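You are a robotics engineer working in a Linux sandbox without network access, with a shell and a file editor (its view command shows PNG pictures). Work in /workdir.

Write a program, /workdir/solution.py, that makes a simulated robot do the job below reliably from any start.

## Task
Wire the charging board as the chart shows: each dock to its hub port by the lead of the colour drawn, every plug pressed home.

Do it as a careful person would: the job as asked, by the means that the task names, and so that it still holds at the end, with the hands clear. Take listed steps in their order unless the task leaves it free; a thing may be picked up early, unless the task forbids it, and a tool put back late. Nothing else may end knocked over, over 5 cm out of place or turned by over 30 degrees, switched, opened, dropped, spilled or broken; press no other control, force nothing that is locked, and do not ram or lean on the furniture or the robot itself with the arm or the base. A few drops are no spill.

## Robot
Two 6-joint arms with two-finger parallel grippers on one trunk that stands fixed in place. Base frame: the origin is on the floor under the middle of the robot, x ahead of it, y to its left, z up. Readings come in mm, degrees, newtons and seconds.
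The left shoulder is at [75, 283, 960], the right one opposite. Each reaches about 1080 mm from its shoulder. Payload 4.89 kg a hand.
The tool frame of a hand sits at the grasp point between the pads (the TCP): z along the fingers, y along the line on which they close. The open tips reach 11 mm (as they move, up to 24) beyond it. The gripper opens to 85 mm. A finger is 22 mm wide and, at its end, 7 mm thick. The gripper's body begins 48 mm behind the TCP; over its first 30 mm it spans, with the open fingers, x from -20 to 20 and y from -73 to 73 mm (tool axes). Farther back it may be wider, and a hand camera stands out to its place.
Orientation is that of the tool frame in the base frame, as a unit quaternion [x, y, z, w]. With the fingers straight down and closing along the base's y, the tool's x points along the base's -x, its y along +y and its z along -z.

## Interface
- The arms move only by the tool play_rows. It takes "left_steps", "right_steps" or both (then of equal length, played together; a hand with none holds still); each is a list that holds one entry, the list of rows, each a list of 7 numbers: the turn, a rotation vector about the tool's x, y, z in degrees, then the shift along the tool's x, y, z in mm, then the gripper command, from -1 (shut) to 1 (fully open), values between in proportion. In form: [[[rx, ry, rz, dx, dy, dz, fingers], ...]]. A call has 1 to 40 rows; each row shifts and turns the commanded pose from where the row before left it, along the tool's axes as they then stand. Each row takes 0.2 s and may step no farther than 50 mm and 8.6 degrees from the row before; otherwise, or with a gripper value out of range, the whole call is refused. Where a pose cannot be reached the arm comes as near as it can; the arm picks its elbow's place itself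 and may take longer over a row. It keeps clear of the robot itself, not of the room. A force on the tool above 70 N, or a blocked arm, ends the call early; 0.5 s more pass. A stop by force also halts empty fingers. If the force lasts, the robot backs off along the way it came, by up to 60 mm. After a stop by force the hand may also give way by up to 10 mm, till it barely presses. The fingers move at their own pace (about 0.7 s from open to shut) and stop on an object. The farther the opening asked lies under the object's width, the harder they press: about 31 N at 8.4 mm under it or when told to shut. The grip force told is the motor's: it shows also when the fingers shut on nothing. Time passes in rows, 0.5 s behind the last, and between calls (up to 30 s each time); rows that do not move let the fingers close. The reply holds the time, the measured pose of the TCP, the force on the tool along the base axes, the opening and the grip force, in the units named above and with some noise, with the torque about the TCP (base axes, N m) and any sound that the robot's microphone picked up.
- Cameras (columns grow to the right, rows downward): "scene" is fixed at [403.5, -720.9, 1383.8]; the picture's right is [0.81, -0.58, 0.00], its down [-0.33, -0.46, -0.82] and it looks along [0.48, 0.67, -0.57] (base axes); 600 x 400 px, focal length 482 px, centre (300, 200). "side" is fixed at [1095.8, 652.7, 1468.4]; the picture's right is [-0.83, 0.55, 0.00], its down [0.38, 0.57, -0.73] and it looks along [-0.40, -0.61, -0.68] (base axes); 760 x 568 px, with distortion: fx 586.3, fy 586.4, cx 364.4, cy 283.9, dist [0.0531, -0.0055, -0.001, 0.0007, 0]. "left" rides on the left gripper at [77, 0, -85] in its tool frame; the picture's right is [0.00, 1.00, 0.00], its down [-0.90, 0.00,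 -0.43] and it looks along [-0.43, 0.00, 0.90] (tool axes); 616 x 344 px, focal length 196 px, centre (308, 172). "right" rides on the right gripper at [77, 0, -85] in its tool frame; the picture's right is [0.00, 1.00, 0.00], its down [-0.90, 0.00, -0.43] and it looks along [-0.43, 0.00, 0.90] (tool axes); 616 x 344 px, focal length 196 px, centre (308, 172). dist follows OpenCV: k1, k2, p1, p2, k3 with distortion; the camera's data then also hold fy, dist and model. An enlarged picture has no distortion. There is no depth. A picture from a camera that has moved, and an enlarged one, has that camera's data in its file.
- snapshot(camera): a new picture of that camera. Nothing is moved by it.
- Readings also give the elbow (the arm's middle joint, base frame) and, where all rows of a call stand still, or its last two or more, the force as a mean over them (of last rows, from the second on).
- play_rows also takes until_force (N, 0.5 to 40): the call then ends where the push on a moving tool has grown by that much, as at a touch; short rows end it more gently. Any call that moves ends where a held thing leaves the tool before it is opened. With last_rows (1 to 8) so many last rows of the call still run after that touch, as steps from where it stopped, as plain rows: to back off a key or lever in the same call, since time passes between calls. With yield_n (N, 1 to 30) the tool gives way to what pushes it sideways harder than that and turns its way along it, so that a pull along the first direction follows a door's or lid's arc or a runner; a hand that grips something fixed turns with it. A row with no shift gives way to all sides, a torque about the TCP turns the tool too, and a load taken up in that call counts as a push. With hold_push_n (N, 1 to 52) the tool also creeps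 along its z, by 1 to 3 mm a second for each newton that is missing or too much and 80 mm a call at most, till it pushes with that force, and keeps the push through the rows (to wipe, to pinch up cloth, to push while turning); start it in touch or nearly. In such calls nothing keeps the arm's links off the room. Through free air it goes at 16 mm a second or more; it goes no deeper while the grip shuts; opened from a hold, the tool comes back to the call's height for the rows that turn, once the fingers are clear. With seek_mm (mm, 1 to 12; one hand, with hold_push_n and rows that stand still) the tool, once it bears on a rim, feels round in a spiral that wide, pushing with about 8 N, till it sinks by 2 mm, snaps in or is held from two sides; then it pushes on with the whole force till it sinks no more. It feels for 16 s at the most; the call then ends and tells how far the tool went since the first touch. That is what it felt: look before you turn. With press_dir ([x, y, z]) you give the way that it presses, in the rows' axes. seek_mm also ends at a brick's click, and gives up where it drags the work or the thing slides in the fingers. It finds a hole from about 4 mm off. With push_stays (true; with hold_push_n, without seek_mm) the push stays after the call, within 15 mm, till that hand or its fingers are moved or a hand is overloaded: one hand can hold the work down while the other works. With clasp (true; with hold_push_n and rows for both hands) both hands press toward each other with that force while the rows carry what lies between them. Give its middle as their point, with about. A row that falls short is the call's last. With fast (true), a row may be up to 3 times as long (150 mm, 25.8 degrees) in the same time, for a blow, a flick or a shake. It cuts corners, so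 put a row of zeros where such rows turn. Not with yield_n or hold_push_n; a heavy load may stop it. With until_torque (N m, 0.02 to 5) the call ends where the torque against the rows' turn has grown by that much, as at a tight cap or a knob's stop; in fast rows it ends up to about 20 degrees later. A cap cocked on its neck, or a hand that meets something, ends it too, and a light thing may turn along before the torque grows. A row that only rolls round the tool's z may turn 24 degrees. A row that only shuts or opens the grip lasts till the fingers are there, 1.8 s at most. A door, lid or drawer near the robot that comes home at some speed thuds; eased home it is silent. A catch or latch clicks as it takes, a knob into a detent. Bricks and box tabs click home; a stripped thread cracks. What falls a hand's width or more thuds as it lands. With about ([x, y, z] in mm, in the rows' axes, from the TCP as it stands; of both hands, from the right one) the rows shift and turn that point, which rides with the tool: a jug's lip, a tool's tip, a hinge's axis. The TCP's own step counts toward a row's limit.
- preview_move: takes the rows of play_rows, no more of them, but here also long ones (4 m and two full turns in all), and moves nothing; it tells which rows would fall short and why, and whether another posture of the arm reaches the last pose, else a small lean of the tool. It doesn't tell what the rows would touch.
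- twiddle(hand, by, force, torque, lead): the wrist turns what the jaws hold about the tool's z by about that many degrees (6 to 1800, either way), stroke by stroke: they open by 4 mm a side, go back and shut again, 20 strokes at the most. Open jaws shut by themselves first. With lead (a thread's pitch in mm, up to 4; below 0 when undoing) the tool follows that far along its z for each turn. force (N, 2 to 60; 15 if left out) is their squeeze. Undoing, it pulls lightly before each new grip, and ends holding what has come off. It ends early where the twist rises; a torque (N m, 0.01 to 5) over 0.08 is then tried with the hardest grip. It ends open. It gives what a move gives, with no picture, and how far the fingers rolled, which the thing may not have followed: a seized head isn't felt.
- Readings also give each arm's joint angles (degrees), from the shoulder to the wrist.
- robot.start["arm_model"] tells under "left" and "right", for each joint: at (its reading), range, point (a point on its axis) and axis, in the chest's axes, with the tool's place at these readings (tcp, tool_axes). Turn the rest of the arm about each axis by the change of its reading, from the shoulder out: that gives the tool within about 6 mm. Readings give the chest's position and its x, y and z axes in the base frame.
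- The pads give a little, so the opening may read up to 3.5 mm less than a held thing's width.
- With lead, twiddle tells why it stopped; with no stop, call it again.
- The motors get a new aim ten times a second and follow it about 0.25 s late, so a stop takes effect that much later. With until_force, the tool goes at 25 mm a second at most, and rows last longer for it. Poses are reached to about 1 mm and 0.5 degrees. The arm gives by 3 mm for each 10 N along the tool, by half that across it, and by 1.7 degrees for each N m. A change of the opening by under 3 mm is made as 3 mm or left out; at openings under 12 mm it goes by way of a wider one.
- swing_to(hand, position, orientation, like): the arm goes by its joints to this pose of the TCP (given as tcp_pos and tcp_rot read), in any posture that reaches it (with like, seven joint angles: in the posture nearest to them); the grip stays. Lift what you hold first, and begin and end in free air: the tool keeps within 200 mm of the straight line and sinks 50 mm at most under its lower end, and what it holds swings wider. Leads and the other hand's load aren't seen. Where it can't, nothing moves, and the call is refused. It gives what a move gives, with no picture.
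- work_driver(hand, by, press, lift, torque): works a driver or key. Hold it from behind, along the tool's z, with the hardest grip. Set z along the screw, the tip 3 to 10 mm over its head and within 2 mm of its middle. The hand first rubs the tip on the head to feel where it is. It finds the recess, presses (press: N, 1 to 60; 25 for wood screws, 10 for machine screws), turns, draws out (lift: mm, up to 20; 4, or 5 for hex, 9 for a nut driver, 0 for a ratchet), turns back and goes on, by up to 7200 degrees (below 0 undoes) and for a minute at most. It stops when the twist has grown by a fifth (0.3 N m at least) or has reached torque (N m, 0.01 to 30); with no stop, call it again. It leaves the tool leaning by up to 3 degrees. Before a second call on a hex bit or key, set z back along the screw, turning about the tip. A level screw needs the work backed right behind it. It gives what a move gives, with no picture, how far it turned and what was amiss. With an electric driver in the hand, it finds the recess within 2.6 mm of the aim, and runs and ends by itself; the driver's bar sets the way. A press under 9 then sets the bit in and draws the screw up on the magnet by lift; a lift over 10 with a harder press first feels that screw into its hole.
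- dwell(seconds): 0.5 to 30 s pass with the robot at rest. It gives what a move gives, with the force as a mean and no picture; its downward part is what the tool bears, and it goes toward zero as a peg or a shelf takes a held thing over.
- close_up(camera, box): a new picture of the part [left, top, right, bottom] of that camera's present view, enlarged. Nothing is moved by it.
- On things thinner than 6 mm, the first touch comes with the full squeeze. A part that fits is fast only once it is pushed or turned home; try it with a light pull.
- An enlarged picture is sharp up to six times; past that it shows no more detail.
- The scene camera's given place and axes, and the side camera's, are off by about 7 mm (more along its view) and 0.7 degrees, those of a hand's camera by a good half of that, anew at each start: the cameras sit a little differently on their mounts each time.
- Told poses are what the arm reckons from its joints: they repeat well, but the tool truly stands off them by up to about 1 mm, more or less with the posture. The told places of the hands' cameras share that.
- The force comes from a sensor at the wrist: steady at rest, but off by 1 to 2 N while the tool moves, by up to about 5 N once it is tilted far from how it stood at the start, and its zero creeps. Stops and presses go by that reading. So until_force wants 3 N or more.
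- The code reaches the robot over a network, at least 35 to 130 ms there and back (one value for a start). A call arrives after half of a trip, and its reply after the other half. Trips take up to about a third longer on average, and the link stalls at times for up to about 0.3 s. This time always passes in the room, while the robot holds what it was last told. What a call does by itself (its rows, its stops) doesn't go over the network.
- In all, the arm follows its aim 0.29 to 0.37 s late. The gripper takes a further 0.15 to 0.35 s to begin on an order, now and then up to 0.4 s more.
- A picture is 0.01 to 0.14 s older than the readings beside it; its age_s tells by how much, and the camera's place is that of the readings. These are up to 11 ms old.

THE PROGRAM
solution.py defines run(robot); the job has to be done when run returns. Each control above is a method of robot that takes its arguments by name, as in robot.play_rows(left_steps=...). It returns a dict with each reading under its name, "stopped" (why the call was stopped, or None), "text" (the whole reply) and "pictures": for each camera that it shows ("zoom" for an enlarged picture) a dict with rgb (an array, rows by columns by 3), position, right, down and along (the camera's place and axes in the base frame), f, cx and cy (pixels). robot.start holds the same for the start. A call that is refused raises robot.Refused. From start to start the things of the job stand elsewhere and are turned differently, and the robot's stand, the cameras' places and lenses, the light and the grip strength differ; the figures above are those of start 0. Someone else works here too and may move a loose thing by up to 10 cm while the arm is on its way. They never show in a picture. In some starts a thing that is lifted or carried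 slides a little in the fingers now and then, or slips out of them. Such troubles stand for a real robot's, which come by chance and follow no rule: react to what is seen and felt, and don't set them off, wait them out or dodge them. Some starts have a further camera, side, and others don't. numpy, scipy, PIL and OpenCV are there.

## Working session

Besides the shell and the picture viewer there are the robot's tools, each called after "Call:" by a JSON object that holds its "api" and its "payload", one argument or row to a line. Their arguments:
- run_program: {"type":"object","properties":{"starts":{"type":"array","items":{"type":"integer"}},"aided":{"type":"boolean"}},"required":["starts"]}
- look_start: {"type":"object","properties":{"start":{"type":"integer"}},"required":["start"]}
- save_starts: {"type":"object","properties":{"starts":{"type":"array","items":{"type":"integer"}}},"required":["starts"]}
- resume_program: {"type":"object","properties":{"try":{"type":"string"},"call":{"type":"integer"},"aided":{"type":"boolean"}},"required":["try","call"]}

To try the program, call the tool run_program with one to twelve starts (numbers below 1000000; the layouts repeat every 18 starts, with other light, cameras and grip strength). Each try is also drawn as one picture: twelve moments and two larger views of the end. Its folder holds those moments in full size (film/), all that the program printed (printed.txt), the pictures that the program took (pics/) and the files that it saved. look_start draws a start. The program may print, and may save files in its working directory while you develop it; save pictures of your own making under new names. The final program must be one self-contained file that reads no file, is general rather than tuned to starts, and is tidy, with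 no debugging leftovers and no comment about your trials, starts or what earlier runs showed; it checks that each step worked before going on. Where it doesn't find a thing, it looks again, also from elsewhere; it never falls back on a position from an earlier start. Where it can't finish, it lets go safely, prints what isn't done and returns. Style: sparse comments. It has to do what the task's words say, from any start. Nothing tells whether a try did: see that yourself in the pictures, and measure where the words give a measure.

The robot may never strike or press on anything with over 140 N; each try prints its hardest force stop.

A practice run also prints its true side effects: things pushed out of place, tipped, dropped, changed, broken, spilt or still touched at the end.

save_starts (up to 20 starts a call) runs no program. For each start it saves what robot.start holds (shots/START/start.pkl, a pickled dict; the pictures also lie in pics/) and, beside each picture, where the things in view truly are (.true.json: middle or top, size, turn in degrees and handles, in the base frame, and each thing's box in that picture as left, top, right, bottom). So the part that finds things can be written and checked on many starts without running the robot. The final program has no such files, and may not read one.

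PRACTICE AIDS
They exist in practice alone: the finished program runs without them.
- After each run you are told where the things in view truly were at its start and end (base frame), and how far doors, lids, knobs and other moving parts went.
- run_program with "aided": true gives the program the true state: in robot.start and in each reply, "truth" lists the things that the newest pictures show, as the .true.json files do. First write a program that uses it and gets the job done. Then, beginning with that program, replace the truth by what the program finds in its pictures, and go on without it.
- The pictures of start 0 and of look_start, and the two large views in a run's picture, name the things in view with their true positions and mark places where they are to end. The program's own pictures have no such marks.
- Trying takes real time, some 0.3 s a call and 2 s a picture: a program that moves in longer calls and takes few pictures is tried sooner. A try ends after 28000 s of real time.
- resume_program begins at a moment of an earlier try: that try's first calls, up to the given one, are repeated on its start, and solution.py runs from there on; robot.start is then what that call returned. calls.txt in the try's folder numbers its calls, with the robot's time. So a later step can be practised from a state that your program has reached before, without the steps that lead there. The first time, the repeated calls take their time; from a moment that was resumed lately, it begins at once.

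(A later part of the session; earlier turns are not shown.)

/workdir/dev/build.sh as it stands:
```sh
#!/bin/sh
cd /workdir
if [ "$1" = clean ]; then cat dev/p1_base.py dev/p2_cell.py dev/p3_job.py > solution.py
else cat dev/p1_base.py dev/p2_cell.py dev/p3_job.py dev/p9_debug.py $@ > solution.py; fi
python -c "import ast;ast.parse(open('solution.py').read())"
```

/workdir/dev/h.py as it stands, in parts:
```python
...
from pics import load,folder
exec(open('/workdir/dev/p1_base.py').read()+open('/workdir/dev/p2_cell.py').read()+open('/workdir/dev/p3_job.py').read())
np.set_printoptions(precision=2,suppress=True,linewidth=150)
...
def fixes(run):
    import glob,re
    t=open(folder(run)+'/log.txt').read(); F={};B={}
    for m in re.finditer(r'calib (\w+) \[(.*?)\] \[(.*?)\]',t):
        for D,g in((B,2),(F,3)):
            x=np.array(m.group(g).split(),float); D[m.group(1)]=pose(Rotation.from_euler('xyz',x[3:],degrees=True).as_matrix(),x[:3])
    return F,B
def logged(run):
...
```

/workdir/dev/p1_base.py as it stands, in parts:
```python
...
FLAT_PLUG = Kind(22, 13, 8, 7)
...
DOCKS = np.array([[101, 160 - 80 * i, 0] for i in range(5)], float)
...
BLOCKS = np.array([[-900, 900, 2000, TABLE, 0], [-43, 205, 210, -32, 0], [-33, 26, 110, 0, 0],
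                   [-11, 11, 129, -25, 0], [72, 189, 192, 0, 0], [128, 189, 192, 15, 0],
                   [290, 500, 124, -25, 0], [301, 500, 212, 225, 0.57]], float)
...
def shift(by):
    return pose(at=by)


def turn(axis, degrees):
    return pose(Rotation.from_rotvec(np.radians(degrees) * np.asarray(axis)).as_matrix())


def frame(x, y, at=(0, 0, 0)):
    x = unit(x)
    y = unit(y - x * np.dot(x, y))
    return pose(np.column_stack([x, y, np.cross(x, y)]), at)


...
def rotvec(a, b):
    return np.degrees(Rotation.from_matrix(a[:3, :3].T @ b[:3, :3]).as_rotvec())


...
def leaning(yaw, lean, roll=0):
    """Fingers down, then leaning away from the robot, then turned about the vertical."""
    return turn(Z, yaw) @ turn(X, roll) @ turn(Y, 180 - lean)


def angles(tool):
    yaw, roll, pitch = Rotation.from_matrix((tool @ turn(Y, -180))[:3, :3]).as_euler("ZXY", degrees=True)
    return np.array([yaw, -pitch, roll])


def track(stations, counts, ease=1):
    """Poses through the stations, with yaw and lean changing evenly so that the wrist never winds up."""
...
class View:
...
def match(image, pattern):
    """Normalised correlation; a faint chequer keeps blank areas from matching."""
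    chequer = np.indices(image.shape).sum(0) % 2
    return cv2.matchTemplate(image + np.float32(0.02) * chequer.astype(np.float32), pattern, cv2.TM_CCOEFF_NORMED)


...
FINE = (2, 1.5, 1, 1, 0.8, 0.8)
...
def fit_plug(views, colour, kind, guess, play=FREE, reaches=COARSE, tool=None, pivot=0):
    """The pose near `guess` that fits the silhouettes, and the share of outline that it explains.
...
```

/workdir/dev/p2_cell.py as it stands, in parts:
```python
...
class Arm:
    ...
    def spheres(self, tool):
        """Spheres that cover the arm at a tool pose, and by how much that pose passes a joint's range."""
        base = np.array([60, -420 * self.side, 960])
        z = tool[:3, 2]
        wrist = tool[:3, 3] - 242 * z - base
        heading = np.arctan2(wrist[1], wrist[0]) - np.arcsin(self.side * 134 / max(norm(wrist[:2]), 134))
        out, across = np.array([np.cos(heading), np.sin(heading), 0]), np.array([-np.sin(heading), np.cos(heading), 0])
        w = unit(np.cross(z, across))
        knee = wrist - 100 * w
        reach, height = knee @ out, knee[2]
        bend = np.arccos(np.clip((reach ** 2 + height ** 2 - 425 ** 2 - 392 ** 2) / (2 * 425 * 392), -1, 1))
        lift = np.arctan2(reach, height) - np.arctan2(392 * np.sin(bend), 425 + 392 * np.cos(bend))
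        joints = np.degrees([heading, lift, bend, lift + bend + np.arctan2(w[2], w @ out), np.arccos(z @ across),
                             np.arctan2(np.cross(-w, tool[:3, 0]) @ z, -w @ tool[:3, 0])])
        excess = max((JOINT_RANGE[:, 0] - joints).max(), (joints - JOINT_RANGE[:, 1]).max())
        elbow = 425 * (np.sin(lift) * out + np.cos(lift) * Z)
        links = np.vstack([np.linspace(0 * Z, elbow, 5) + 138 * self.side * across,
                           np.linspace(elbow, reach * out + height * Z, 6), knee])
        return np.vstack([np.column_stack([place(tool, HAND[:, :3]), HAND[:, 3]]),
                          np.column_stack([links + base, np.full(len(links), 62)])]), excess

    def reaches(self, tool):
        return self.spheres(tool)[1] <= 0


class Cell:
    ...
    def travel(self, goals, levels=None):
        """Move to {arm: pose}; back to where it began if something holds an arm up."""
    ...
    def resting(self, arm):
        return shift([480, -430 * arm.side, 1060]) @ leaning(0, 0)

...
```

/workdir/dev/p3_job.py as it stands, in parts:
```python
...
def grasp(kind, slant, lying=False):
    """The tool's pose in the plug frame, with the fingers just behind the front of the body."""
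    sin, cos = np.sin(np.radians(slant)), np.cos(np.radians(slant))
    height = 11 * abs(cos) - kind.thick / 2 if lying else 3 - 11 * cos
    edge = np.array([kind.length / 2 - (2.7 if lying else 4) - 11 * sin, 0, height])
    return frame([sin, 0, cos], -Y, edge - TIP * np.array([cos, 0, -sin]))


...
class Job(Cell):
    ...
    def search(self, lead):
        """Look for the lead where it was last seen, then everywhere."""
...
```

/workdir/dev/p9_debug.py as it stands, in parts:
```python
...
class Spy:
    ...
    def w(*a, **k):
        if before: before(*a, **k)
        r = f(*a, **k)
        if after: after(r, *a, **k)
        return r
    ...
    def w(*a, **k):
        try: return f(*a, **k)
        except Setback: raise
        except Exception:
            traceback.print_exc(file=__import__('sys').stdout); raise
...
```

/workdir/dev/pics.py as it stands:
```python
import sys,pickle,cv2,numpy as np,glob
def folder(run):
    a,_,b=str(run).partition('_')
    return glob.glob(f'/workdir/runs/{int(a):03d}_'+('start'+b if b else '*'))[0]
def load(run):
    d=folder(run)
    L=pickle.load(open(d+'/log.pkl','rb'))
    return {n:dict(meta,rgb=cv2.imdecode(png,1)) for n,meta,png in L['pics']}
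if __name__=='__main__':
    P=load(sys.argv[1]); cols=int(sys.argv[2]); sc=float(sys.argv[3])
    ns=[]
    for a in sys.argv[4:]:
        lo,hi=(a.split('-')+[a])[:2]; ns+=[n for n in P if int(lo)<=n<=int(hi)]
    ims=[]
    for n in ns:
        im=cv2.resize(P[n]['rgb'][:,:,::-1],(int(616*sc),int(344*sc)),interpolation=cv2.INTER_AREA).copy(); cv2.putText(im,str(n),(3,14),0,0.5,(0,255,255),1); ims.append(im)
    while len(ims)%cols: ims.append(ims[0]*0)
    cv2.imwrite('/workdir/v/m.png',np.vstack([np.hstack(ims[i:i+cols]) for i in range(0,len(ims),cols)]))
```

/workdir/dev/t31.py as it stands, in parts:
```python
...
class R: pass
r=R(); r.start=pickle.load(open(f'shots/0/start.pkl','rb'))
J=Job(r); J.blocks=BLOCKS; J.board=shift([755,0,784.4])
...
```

```bash
cd /workdir && cat > dev/t33.py <<'E'
exec(open('/workdir/dev/h.py').read())
class R: pass
B=pickle.load(open('/workdir/dev/boards.pkl','rb'))
for i in range(18):
    r=R(); r.start=pickle.load(open(f'shots/{i}/start.pkl','rb'))
    J=Job(r); J.blocks=BLOCKS; J.board=B[i]; s=''
    for arm in J.arms[::-1]:
        arm.spread=8; s+=' '+arm.name[0]+':'
        for d in range(5):
            s+=' '
            for yaw in (90*arm.side,0,-90*arm.side):
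                t=J.board@shift(DOCKS[d]+12*Z)@turn(Z,yaw)@frame(-Z,-Y)@grasp(FLAT_PLUG,35)
                ok=[arm.reaches(shift(h*Z)@t) for h in (0,25,125)]
                s+=str(sum(ok))
    print(i,B[i][:2,3].round(),s)
E
python dev/t33.py
```

```text
0 [756.  -9.]  l: 332 330 330 330 230 r: 330 330 330 330 333
1 [660.  92.]  l: 333 333 333 332 330 r: 330 330 330 332 333
2 [714.  46.]  l: 333 333 330 330 330 r: 330 330 330 330 333
3 [713.  36.]  l: 333 333 330 330 330 r: 330 330 330 330 333
4 [667.  -9.]  l: 333 333 331 330 330 r: 330 330 332 333 333
5 [664. -68.]  l: 333 332 330 330 330 r: 330 331 333 333 333
6 [721. -62.]  l: 333 330 330 330 230 r: 330 330 331 333 333
7 [659. -61.]  l: 333 333 330 330 330 r: 330 331 333 333 333
8 [662.  37.]  l: 333 333 333 330 330 r: 330 330 330 333 333
9 [ 564. -100.]  l: 333 333 332 330 330 r: 333 333 333 333 333
10 [611.  -8.]  l: 333 333 333 330 330 r: 330 331 333 333 333
11 [ 713. -105.]  l: 332 330 330 330 000 r: 330 330 333 333 333
12 [ 614. -107.]  l: 333 333 330 330 330 r: 332 333 333 333 333
13 [663.  41.]  l: 333 333 333 330 330 r: 330 330 330 333 333
14 [610.  90.]  l: 333 333 333 333 331 r: 330 330 330 333 333
15 [662. -10.]  l: 333 333 332 330 330 r: 330 330 332 333 333
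16 [664.  -4.]  l: 333 333 332 330 330 r: 330 330 332 333 333
17 [569. -27.]  l: 333 333 333 331 330 r: 330 333 333 333 333
```

```bash
cd /workdir && cat > dev/x_prev.py <<'E'
def _run(robot):
    job = Job(robot); rng = np.random.default_rng(1); out = []
    job.travel({arm: job.resting(arm) for arm in job.arms})
    n = 0
    while n < 700:
        arm = job.arms[n % 2]
        if n < 400:
            goal = shift([rng.uniform(400, 700), rng.uniform(-280, 280), rng.uniform(830, 1120)]) @ leaning(rng.uniform(-40, 60) * arm.side, rng.uniform(20, 70), rng.uniform(-10, 10))
        else:
            goal = shift([rng.uniform(520, 720), rng.uniform(-60, 60), rng.uniform(950, 1050)]) @ leaning(rng.uniform(-60, 140) * arm.side, rng.uniform(-20, 90), rng.uniform(-50, 50))
        if arm.spheres(goal)[1] > 8: continue
        n += 1
        rows, a = [], arm.aim
        for g in track([a, goal], [8]):
            rows.append([float(v) for v in (*rotvec(a, g), *(inv(a) @ g)[:3, 3], 0)]); a = g
        r = robot.r.preview_move(**{arm.name + '_steps': [rows]})
        out.append((arm.name, goal, r['text'], {k: v for k, v in r.items() if k not in ('text', 'pictures')}))
    pickle.dump(out, open('prev.pkl', 'wb'))
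E
dev/build.sh dev/x_prev.py
```

```text
(no output)
```

Call:
{"api": "run_program", "payload": {
  "starts": [0]
}}

```text
start 0: the program ran to its end; ended at 43 s after 702 calls; force stops 0; side effects: none; picture: runs/027_start0/film.png
truly, at the start (base frame, mm): red lead middle [642.0, -300.0, 742.0]; red plug middle [667.0, -205.0, 744.0], turned -27.0 degrees; red plug middle [704.0, -225.0, 744.0], turned -27.0 degrees; green lead middle [716.0, 262.0, 742.0]; green plug middle [666.0, 178.0, 744.0], turned 162.0 degrees; green plug middle [706.0, 165.0, 745.0], turned 162.0 degrees; blue lead middle [949.0, -366.0, 742.0]; blue plug middle [918.0, -273.0, 744.0], turned 6.0 degrees; blue plug middle [960.0, -270.0, 744.0], turned 6.0 degrees; orange lead middle [941.0, 329.0, 742.0]; orange plug middle [948.0, 231.0, 744.0], turned -163.0 degrees; orange plug middle [989.0, 243.0, 745.0], turned -163.0 degrees; purple lead middle [851.0, 318.0, 742.0]; purple plug middle [791.0, 241.0, 744.0], turned 155.0 degrees; purple plug middle [829.0, 224.0, 744.0], turned 155.0 degrees
truly, at the end (base frame, mm): red lead middle [642.0, -300.0, 742.0]; red plug middle [667.0, -205.0, 744.0], turned -27.0 degrees; red plug middle [704.0, -225.0, 744.0], turned -27.0 degrees; green lead middle [716.0, 262.0, 742.0]; green plug middle [666.0, 178.0, 744.0], turned 162.0 degrees; green plug middle [706.0, 165.0, 745.0], turned 162.0 degrees; blue lead middle [949.0, -366.0, 742.0]; blue plug middle [918.0, -273.0, 744.0], turned 6.0 degrees; blue plug middle [960.0, -270.0, 744.0], turned 6.0 degrees; orange lead middle [941.0, 329.0, 742.0]; orange plug middle [948.0, 231.0, 744.0], turned -163.0 degrees; orange plug middle [989.0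, 243.0, 745.0], turned -163.0 degrees; purple lead middle [851.0, 318.0, 742.0]; purple plug middle [791.0, 241.0, 744.0], turned 155.0 degrees; purple plug middle [829.0, 224.0, 744.0], turned 155.0 degrees
[2 3s] END pics 1 cpu 3
```

```bash
cd /workdir && cat > dev/t34.py <<'E'
exec(open('/workdir/dev/h.py').read())
import re,collections
D=pickle.load(open('runs/027_start0/prev.pkl','rb'))
print(D[0][2],D[0][3])
class R: pass
r=R(); r.start=pickle.load(open('shots/0/start.pkl','rb')); J=Job(r); A={a.name:a for a in J.arms}
C=collections.Counter(re.sub(r'[\d.]+','#',t)[:150] for _,_,t,_ in D)
for k,v in C.most_common(8): print(v,k)
for name,g,t,_ in D:
    if 'body' in t:
        s,e=A[name].spheres(g); w=g[:3,3]-242*g[:3,2]
        print(name[0],g[:3,3].round(),(angles(g)*[A[name].side,1,A[name].side]).round(),'wrist',w.round(),'ex %.0f'%e,re.findall(r'row \d+',t)[:3],re.findall(r'short by [^)]*',t)[-1:])
E
python dev/t34.py | cut -c1-200 | head -70
```

```text
every row is in reach {'stopped': None, 'every row is in reach': ''}
666 every row is in reach
9 right hand would fall short: row # (row #: the arm would meet the robot's body; short by # mm and # degrees; no clear posture reaches the last pose fr
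5 right hand would fall short: row # (row #: joint # at its end (# is at the shoulder); short by # mm and # degrees; no clear posture reaches the last p
5 left hand would fall short: row # (row #: joint # at its end (# is at the shoulder); short by # mm and # degrees; no clear posture reaches the last po
4 left hand would fall short: row # (row #: the arm would meet the robot's body; short by # mm and # degrees; no clear posture reaches the last pose fro
3 left hand would fall short: row #, # (row #: the arm would meet the robot's body; short by # mm and # degrees; no clear posture reaches the last pose 
3 right hand would fall short: row #, # (row #: the arm would meet the robot's body; short by # mm and # degrees; no clear posture reaches the last pose
1 left hand would fall short: row # (row #: the arm would meet the other arm; short by # mm and # degrees; no clear posture reaches the last pose from h
l [648. -51. 989.] [-37.  58.  -1.] wrist [ 487. -176. 1119.] ex -17 ['row 8', 'row 8'] ['short by 4.0 mm and 1.0 degrees; no clear posture reaches the last pose from here; it does with the tool turne
l [ 420. -251.  891.] [-26.  69.  10.] wrist [ 210. -337.  976.] ex -5 ['row 7', 'row 7'] ['short by 18.0 mm and 2.0 degrees; no clear posture reaches the last pose from here; it does with the tool tu
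l [486. 259. 907.] [31. 68. -5.] wrist [290. 369. 996.] ex -0 ['row 7', 'row 7'] ['short by 23.0 mm and 8.0 degrees; no clear posture reaches the last pose from here; it does with the tool turned by [
l [637.   1. 896.] [-31.  65.  -5.] wrist [ 452. -119.  996.] ex -12 ['row 8', 'row 8'] ['short by 29.0 mm and 4.0 degrees; no clear posture reaches the last pose from here; it does with the tool turn
r [ 590.  179. 1101.] [-24.  61.   6.] wrist [ 391.  254. 1217.] ex -16 ['row 8', 'row 8'] ['short by 17.0 mm and 2.0 degrees; no clear posture reaches the last pose from here; it does with the tool t
l [489. -63. 879.] [-32.  64.  -7.] wrist [ 314. -191.  986.] ex -10 ['row 8', 'row 8'] ['short by 62.0 mm and 8.0 degrees; no clear posture reaches the last pose from here; it does with the tool turn
r [ 443.   53. 1068.] [-21.  66.   9.] wrist [ 230.  116. 1166.] ex -12 ['row 8', 'row 8'] ['short by 30.0 mm and 5.0 degrees; no clear posture reaches the last pose from here; it does with the tool t
r [ 626.  -79. 1050.] [-35.  68.  -6.] wrist [ 449.   58. 1142.] ex -10 ['row 8', 'row 8'] ['short by 34.0 mm and 7.0 degrees; no clear posture reaches the last pose from here; it does with the tool t
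r [ 461. -228.  870.] [53. 59. -6.] wrist [ 325. -388.  992.] ex 0 ['row 7', 'row 7'] ['short by 15.0 mm and 5.0 degrees; no clear posture reaches the last pose from here; it does with the tool turned
l [550.  47. 985.] [-38.  67.   7.] wrist [ 367.  -82. 1078.] ex -8 ['row 8', 'row 8'] ['short by 39.0 mm and 8.0 degrees; no clear posture reaches the last pose from here; it does with the tool turne
l [ 501. -175. 1024.] [-23.  69.  -2.] wrist [ 294. -266. 1112.] ex -6 ['row 7', 'row 7'] ['short by 13.0 mm and 2.0 degrees; no clear posture reaches the last pose from here; it does with the tool tu
r [ 416. -170.  849.] [ 6. 67. -7.] wrist [ 193. -180.  943.] ex 0 ['row 8', 'row 8'] ['short by 8.0 mm and 2.0 degrees; no clear posture reaches the last pose from here; it does with the tool turned 
r [ 413.   77. 1043.] [-22.  63.  -8.] wrist [ 218.  171. 1152.] ex -11 ['row 8', 'row 8'] ['short by 56.0 mm and 7.0 degrees; no clear posture reaches the last pose from here; it does with the tool t
r [ 461.  265. 1064.] [-8. 67. -0.] wrist [ 240.  296. 1158.] ex -12 ['row 8', 'row 8'] ['short by 54.0 mm and 5.0 degrees; no clear posture reaches the last pose from here; it does with the tool turn
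r [462. -76. 913.] [-29.  64.   2.] wrist [ 270.   26. 1020.] ex -13 ['row 8', 'row 8'] ['short by 13.0 mm and 2.0 degrees; no clear posture reaches the last pose from here; it does with the tool turn
r [ 539.    5. 1010.] [-32.  78.  18.] wrist [ 330.  117. 1059.] ex -0 ['row 7', 'row 7'] ['short by 3.0 mm and 1.0 degrees; no clear posture reaches the last pose from here; it does with the tool tur
r [577. -33. 965.] [-38.  59. -38.] wrist [ 460.  155. 1062.] ex -11 ['row 7', 'row 7'] ['short by 16.0 mm and 2.0 degrees; no clear posture reaches the last pose from here; it does with the tool turn
l [ 650.  -36. 1024.] [-57.  74. -17.] wrist [ 538. -241. 1087.] ex -6 ['row 7', 'row 7'] ['short by 65.0 mm and 11.0 degrees; another posture of the arm reaches the last pose']
l [544.  28. 960.] [-59.  88.  45.] wrist [ 413. -176.  968.] ex 1 ['row 6', 'row 6'] ['short by 8.0 mm and 2.0 degrees; no clear posture reaches the last pose from here; it does with the tool turned 
r [ 689.   14. 1038.] [-31.  83.  35.] wrist [ 474.  123. 1062.] ex -6 ['row 8', 'row 8'] ['short by 32.0 mm and 7.0 degrees; no clear posture reaches the last pose from here; it does with the tool tu
r [720.   7. 961.] [-51.  63. -15.] wrist [ 609.  193. 1069.] ex -11 ['row 8', 'row 8'] ['short by 41.0 mm and 5.0 degrees; another posture of the arm reaches the last pose']
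r [ 695.   60. 1034.] [-27.  68.   8.] wrist [ 488.  151. 1122.] ex -16 ['row 8', 'row 8'] ['short by 13.0 mm and 2.0 degrees; no clear posture reaches the last pose from here; it does with the tool t
```

```bash
cd /workdir && cat > dev/t34.py <<'E'
src=open('/workdir/dev/h.py').read()
exec(src)
import re,collections,inspect
D=pickle.load(open('runs/027_start0/prev.pkl','rb'))
code=open('dev/p2_cell.py').read().replace("        excess = max(","        self.j=joints\n        excess = max(")
exec(code)
class R: pass
r=R(); r.start=pickle.load(open('shots/0/start.pkl','rb')); A={n:Arm(n,r.start) for n in('left','right')}
rows=[]
for name,g,t,_ in D:
    a=A[name]; s,e=a.spheres(g); j=a.j.copy()
    if name=='left': j[4]=180-j[4]
    rows.append((*j,e,'body' in t,'every row' not in t))
M=np.array(rows,float)
print(M[M[:,8]>0].round())
im=np.full((700,900,3),255,np.uint8)
for m in M:
    cv2.circle(im,(int((m[3]+60)*2.7),int(m[4]*3.8)),3,(0,0,255) if m[7] else (255,0,0) if m[8] else (0,160,0),-1)
for v in range(-60,270,30): cv2.putText(im,str(v),(int((v+60)*2.7),12),0,0.4,0)
for v in range(0,180,20): cv2.putText(im,str(v),(0,int(v*3.8)),0,0.4,0)
cv2.imwrite('v/m.png',im)
E
python dev/t34.py
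```

```text
[[ -44.   41.   77.  131.  147.  -74.  -17.    1.    1.]
 [ -69.   54.   72.  122.  159. -104.   -5.    1.    1.]
 [  22.   42.  160.  259.   43.   31.   -0.    1.    1.]
 [ -42.   47.   93.  169.  152.  -52.  -12.    1.    1.]
 [  54.   40.   67.  133.  148.   66.  -16.    1.    1.]
 [ -56.   41.   96.  133.  154.  -86.  -10.    1.    1.]
 [  59.   21.  107.  158.  152.   67.  -12.    1.    1.]
 [  38.   29.   99.  158.  154.   51.  -10.    1.    1.]
 [ -23.   28.  160.  215.   34.  -65.    0.    1.    1.]
 [ -45.   30.  107.  159.  156.  -74.   -8.    1.    1.]
 [ -60.   41.   80.  135.  158.  -73.   -6.    1.    1.]
 [  32.   53.  149.  265.  116.    5.    0.    1.    1.]
 [  62.   23.   99.  125.  153.   77.  -11.    1.    1.]
 [ -51.   62.   31.  102.  134.  -88.  -23.    0.    1.]
 [  65.   43.   73.  150.  152.   52.  -12.    1.    1.]
 [  49.   30.  124.  178.  151.   65.  -13.    1.    1.]
 [  18.   70.    0.   25.   78.  -78.    8.    0.    1.]
 [ -25.   68.    0.   38.   91.  -62.    8.    0.    1.]
 [  27.   69.    0.   29.   94.  -89.    8.    0.    1.]
 [ -17.   74.    0.   32.   54.  104.    8.    0.    1.]
 [  50.   39.  102.  185.  164.   63.   -0.    1.    1.]
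 [  25.   69.    0.   32.   89.  -74.    8.    0.    1.]
 [  44.   37.   82.   94.  153.   76.  -11.    1.    1.]
 [ -45.   55.   42.   51.  158. -120.   -6.    1.    1.]
 [ -48.   48.   68.   33.  165.  141.    1.    1.    1.]
 [  19.   73.    0.   29.   64.  -59.    8.    0.    1.]
 [  41.   53.   76.  204.  158.   49.   -6.    1.    1.]
 [  39.   53.   54.   92.  153.   90.  -11.    1.    1.]
 [ -23.   70.    0.   40.   76.   59.    8.    0.    1.]
 [  29.   70.    0.   29.  102.  -92.    8.    0.    1.]
 [ -34.   72.    0.   27.  130.  -89.    8.    0.    1.]
 [  42.   45.   77.  168.  148.   48.  -16.    1.    1.]
 [ -27.   69.    0.   29.   98.  -85.    8.    0.    1.]
 [ -30.   71.    0.   37.  108.  -52.    8.    0.    1.]]
```

View /workdir/v/m.png

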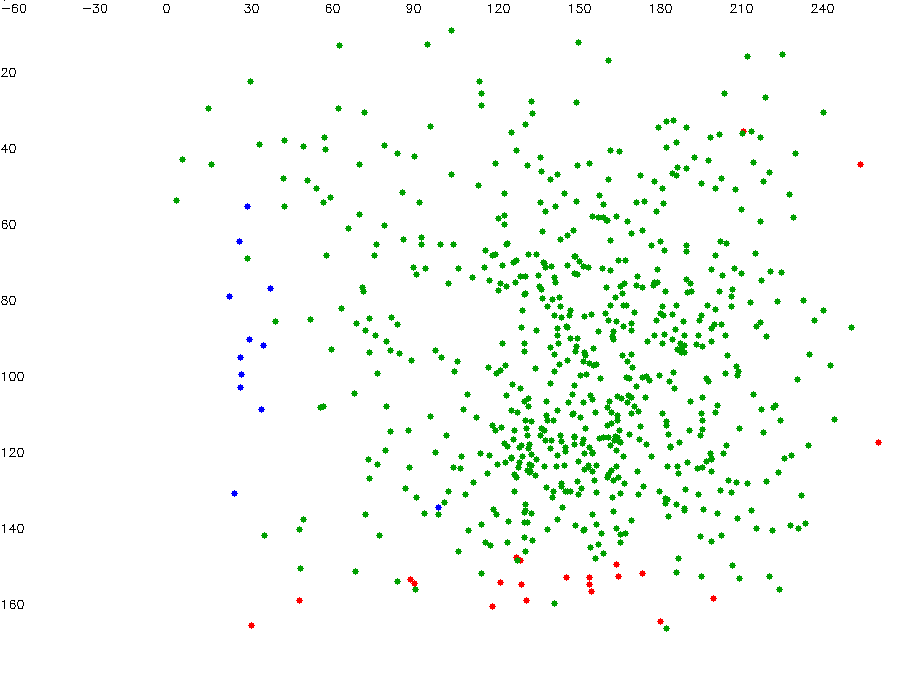

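```bash
cd /workdir && cat > dev/t35.py <<'E'
exec(open('/workdir/dev/h.py').read())
import re
from multiprocessing import Pool
def cases(run):
    t=open(folder(run)+'/log.txt',errors='ignore').read().split('\n'); P=load(run); F,B=fixes(run); fits={f['n']:f for f in logged(run)}; out=[]
    for i,l in enumerate(t):
        m=re.match(r'\[(\d+) .*== take_hanging (\w+) (\w+)',l)
        if m and 'find_plugs [(' in t[i+1] and 'fit 1' in t[i+2] and 'open' in t[i+4]:
            n=int(t[i+1].split()[0][1:]); c=int(t[i+2].split()[0][1:]); f=fits[c]
            if n!=int(m.group(1))+5 or f['kind'].width<12: continue
            taker='left' if m.group(2)=='right' else 'right'
            vs=[View(P[k],F[taker],fits[c]['gains'][0]) for k in (n-2,n)]
            out.append((run,n,vs,f,float(re.search(r'open ([\d.]+)',t[i+4]).group(1))))
    return out
def az(T): return np.degrees(np.arctan2(T[1,1],T[0,1]))%180
def work(run):
    res=[]
    for run,n,vs,f,op in cases(run):
        k=f['kind']; g=f['guess']; s=''
        r=[fit_plug(vs,f['colour'],k,g@turn(X,a)) for a in range(0,180,30)]
        r=[fit_plug(vs,f['colour'],k,p,reaches=FINE) for p,_ in r]
        b=max(r,key=lambda x:x[1])
        res.append(f"{run} {n} {f['colour']} {k.width} open {op} old {az(g):.0f} conf {f['out'][1]:.2f} | best {az(b[0]):.0f} {b[1]:.2f} | "+' '.join(f'{az(p):.0f}:{sc:.2f}' for p,sc in r))
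    return res
with Pool(2) as Q:
    for r in Q.map(work,['25_24','25_25','25_28','25_30','25_32','25_33']): print('\n'.join(r))
E
python dev/t35.py
```

```text
25_24 39 red 13 open 15.2 old 173 conf 0.82 | best 173 0.88 | 173:0.87 173:0.87 79:0.58 78:0.58 173:0.88 173:0.88
25_24 91 red 13 open 13.2 old 7 conf 0.99 | best 7 0.95 | 7:0.95 7:0.95 106:0.54 105:0.56 7:0.95 7:0.95
25_24 133 purple 13 open 14.8 old 2 conf 0.86 | best 2 0.86 | 2:0.85 2:0.86 179:0.86 83:0.54 79:0.54 2:0.85
25_24 183 blue 13 open 13.2 old 13 conf 0.99 | best 12 0.90 | 13:0.90 12:0.90 9:0.89 97:0.68 97:0.67 13:0.90
25_24 218 blue 17 open 16.8 old 70 conf 0.96 | best 70 0.82 | 70:0.82 70:0.82 27:0.54 153:0.57 153:0.57 70:0.82
25_24 305 orange 17 open 17.2 old 107 conf 0.97 | best 107 0.88 | 107:0.88 107:0.88 32:0.49 30:0.51 150:0.55 150:0.55
25_25 39 red 13 open 14.8 old 175 conf 0.83 | best 177 0.89 | 175:0.88 175:0.88 77:0.56 77:0.56 177:0.89 177:0.88
25_25 92 purple 13 open 12.7 old 167 conf 0.99 | best 167 0.92 | 167:0.92 167:0.92 167:0.92 88:0.54 76:0.48 167:0.92
25_25 134 blue 17 open 17.2 old 160 conf 0.98 | best 159 0.76 | 160:0.76 159:0.76 100:0.50 89:0.50 160:0.76 160:0.76
25_28 39 red 13 open 13.1 old 1 conf 0.94 | best 2 0.92 | 1:0.92 1:0.92 113:0.60 78:0.56 2:0.92 1:0.92
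25_28 81 purple 13 open 12.8 old 173 conf 0.97 | best 172 0.95 | 173:0.95 173:0.95 172:0.95 96:0.62 95:0.60 174:0.94
25_28 132 blue 13 open 12.8 old 12 conf 0.99 | best 12 0.89 | 12:0.89 12:0.89 111:0.64 111:0.64 14:0.89 13:0.89
25_30 39 red 13 open 15.1 old 173 conf 0.83 | best 173 0.83 | 173:0.83 173:0.83 80:0.59 81:0.59 173:0.83 173:0.83
25_30 76 red 13 open 13.0 old 174 conf 0.99 | best 174 0.96 | 174:0.96 174:0.96 120:0.73 120:0.73 174:0.96 174:0.96
25_30 118 purple 13 open 13.3 old 1 conf 0.84 | best 172 0.84 | 1:0.81 172:0.84 173:0.84 97:0.61 95:0.60 2:0.81
25_30 160 blue 17 open 17.3 old 161 conf 0.97 | best 161 0.86 | 161:0.86 161:0.86 92:0.52 92:0.51 161:0.86 161:0.86
25_30 178 blue 13 open 13.3 old 123 conf 0.99 | best 123 0.89 | 123:0.89 123:0.89 123:0.89 4:0.49 130:0.85 130:0.85
25_30 400 green 17 open 17.3 old 103 conf 0.96 | best 103 0.85 | 103:0.85 103:0.85 42:0.50 40:0.52 149:0.55 149:0.55
25_32 39 red 13 open 13.2 old 5 conf 0.92 | best 5 0.91 | 4:0.91 4:0.91 120:0.54 79:0.58 5:0.91 5:0.91
25_32 81 purple 13 open 12.8 old 139 conf 0.92 | best 139 0.74 | 139:0.74 85:0.63 85:0.63 85:0.63 139:0.74 139:0.74
25_32 183 purple 17 open 19.2 old 91 conf 0.53 | best 90 0.65 | 91:0.65 91:0.65 90:0.65 143:0.56 104:0.65 104:0.65
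25_32 330 orange 17 open 17.2 old 155 conf 0.96 | best 155 0.94 | 155:0.94 116:0.73 116:0.73 116:0.73 155:0.94 155:0.94
25_33 39 purple 13 open 15.2 old 5 conf 0.83 | best 4 0.82 | 5:0.82 5:0.82 4:0.82 94:0.61 90:0.58 5:0.82
25_33 81 red 17 open 16.7 old 159 conf 0.97 | best 159 0.87 | 159:0.87 159:0.87 91:0.55 91:0.55 159:0.87 159:0.87
25_33 99 red 13 open 13.1 old 119 conf 0.97 | best 119 0.95 | 119:0.95 119:0.95 41:0.38 156:0.52 132:0.84 132:0.84
25_33 141 blue 13 open 14.8 old 175 conf 0.82 | best 174 0.84 | 174:0.84 173:0.84 102:0.63 102:0.63 14:0.83 14:0.83
25_33 183 orange 17 open 16.7 old 16 conf 0.99 | best 16 0.84 | 16:0.84 16:0.84 16:0.84 92:0.46 92:0.46 16:0.84
25_33 281 red 13 open 12.7 old 151 conf 0.93 | best 151 0.96 | 151:0.96 101:0.75 101:0.75 101:0.75 151:0.96 151:0.96
```

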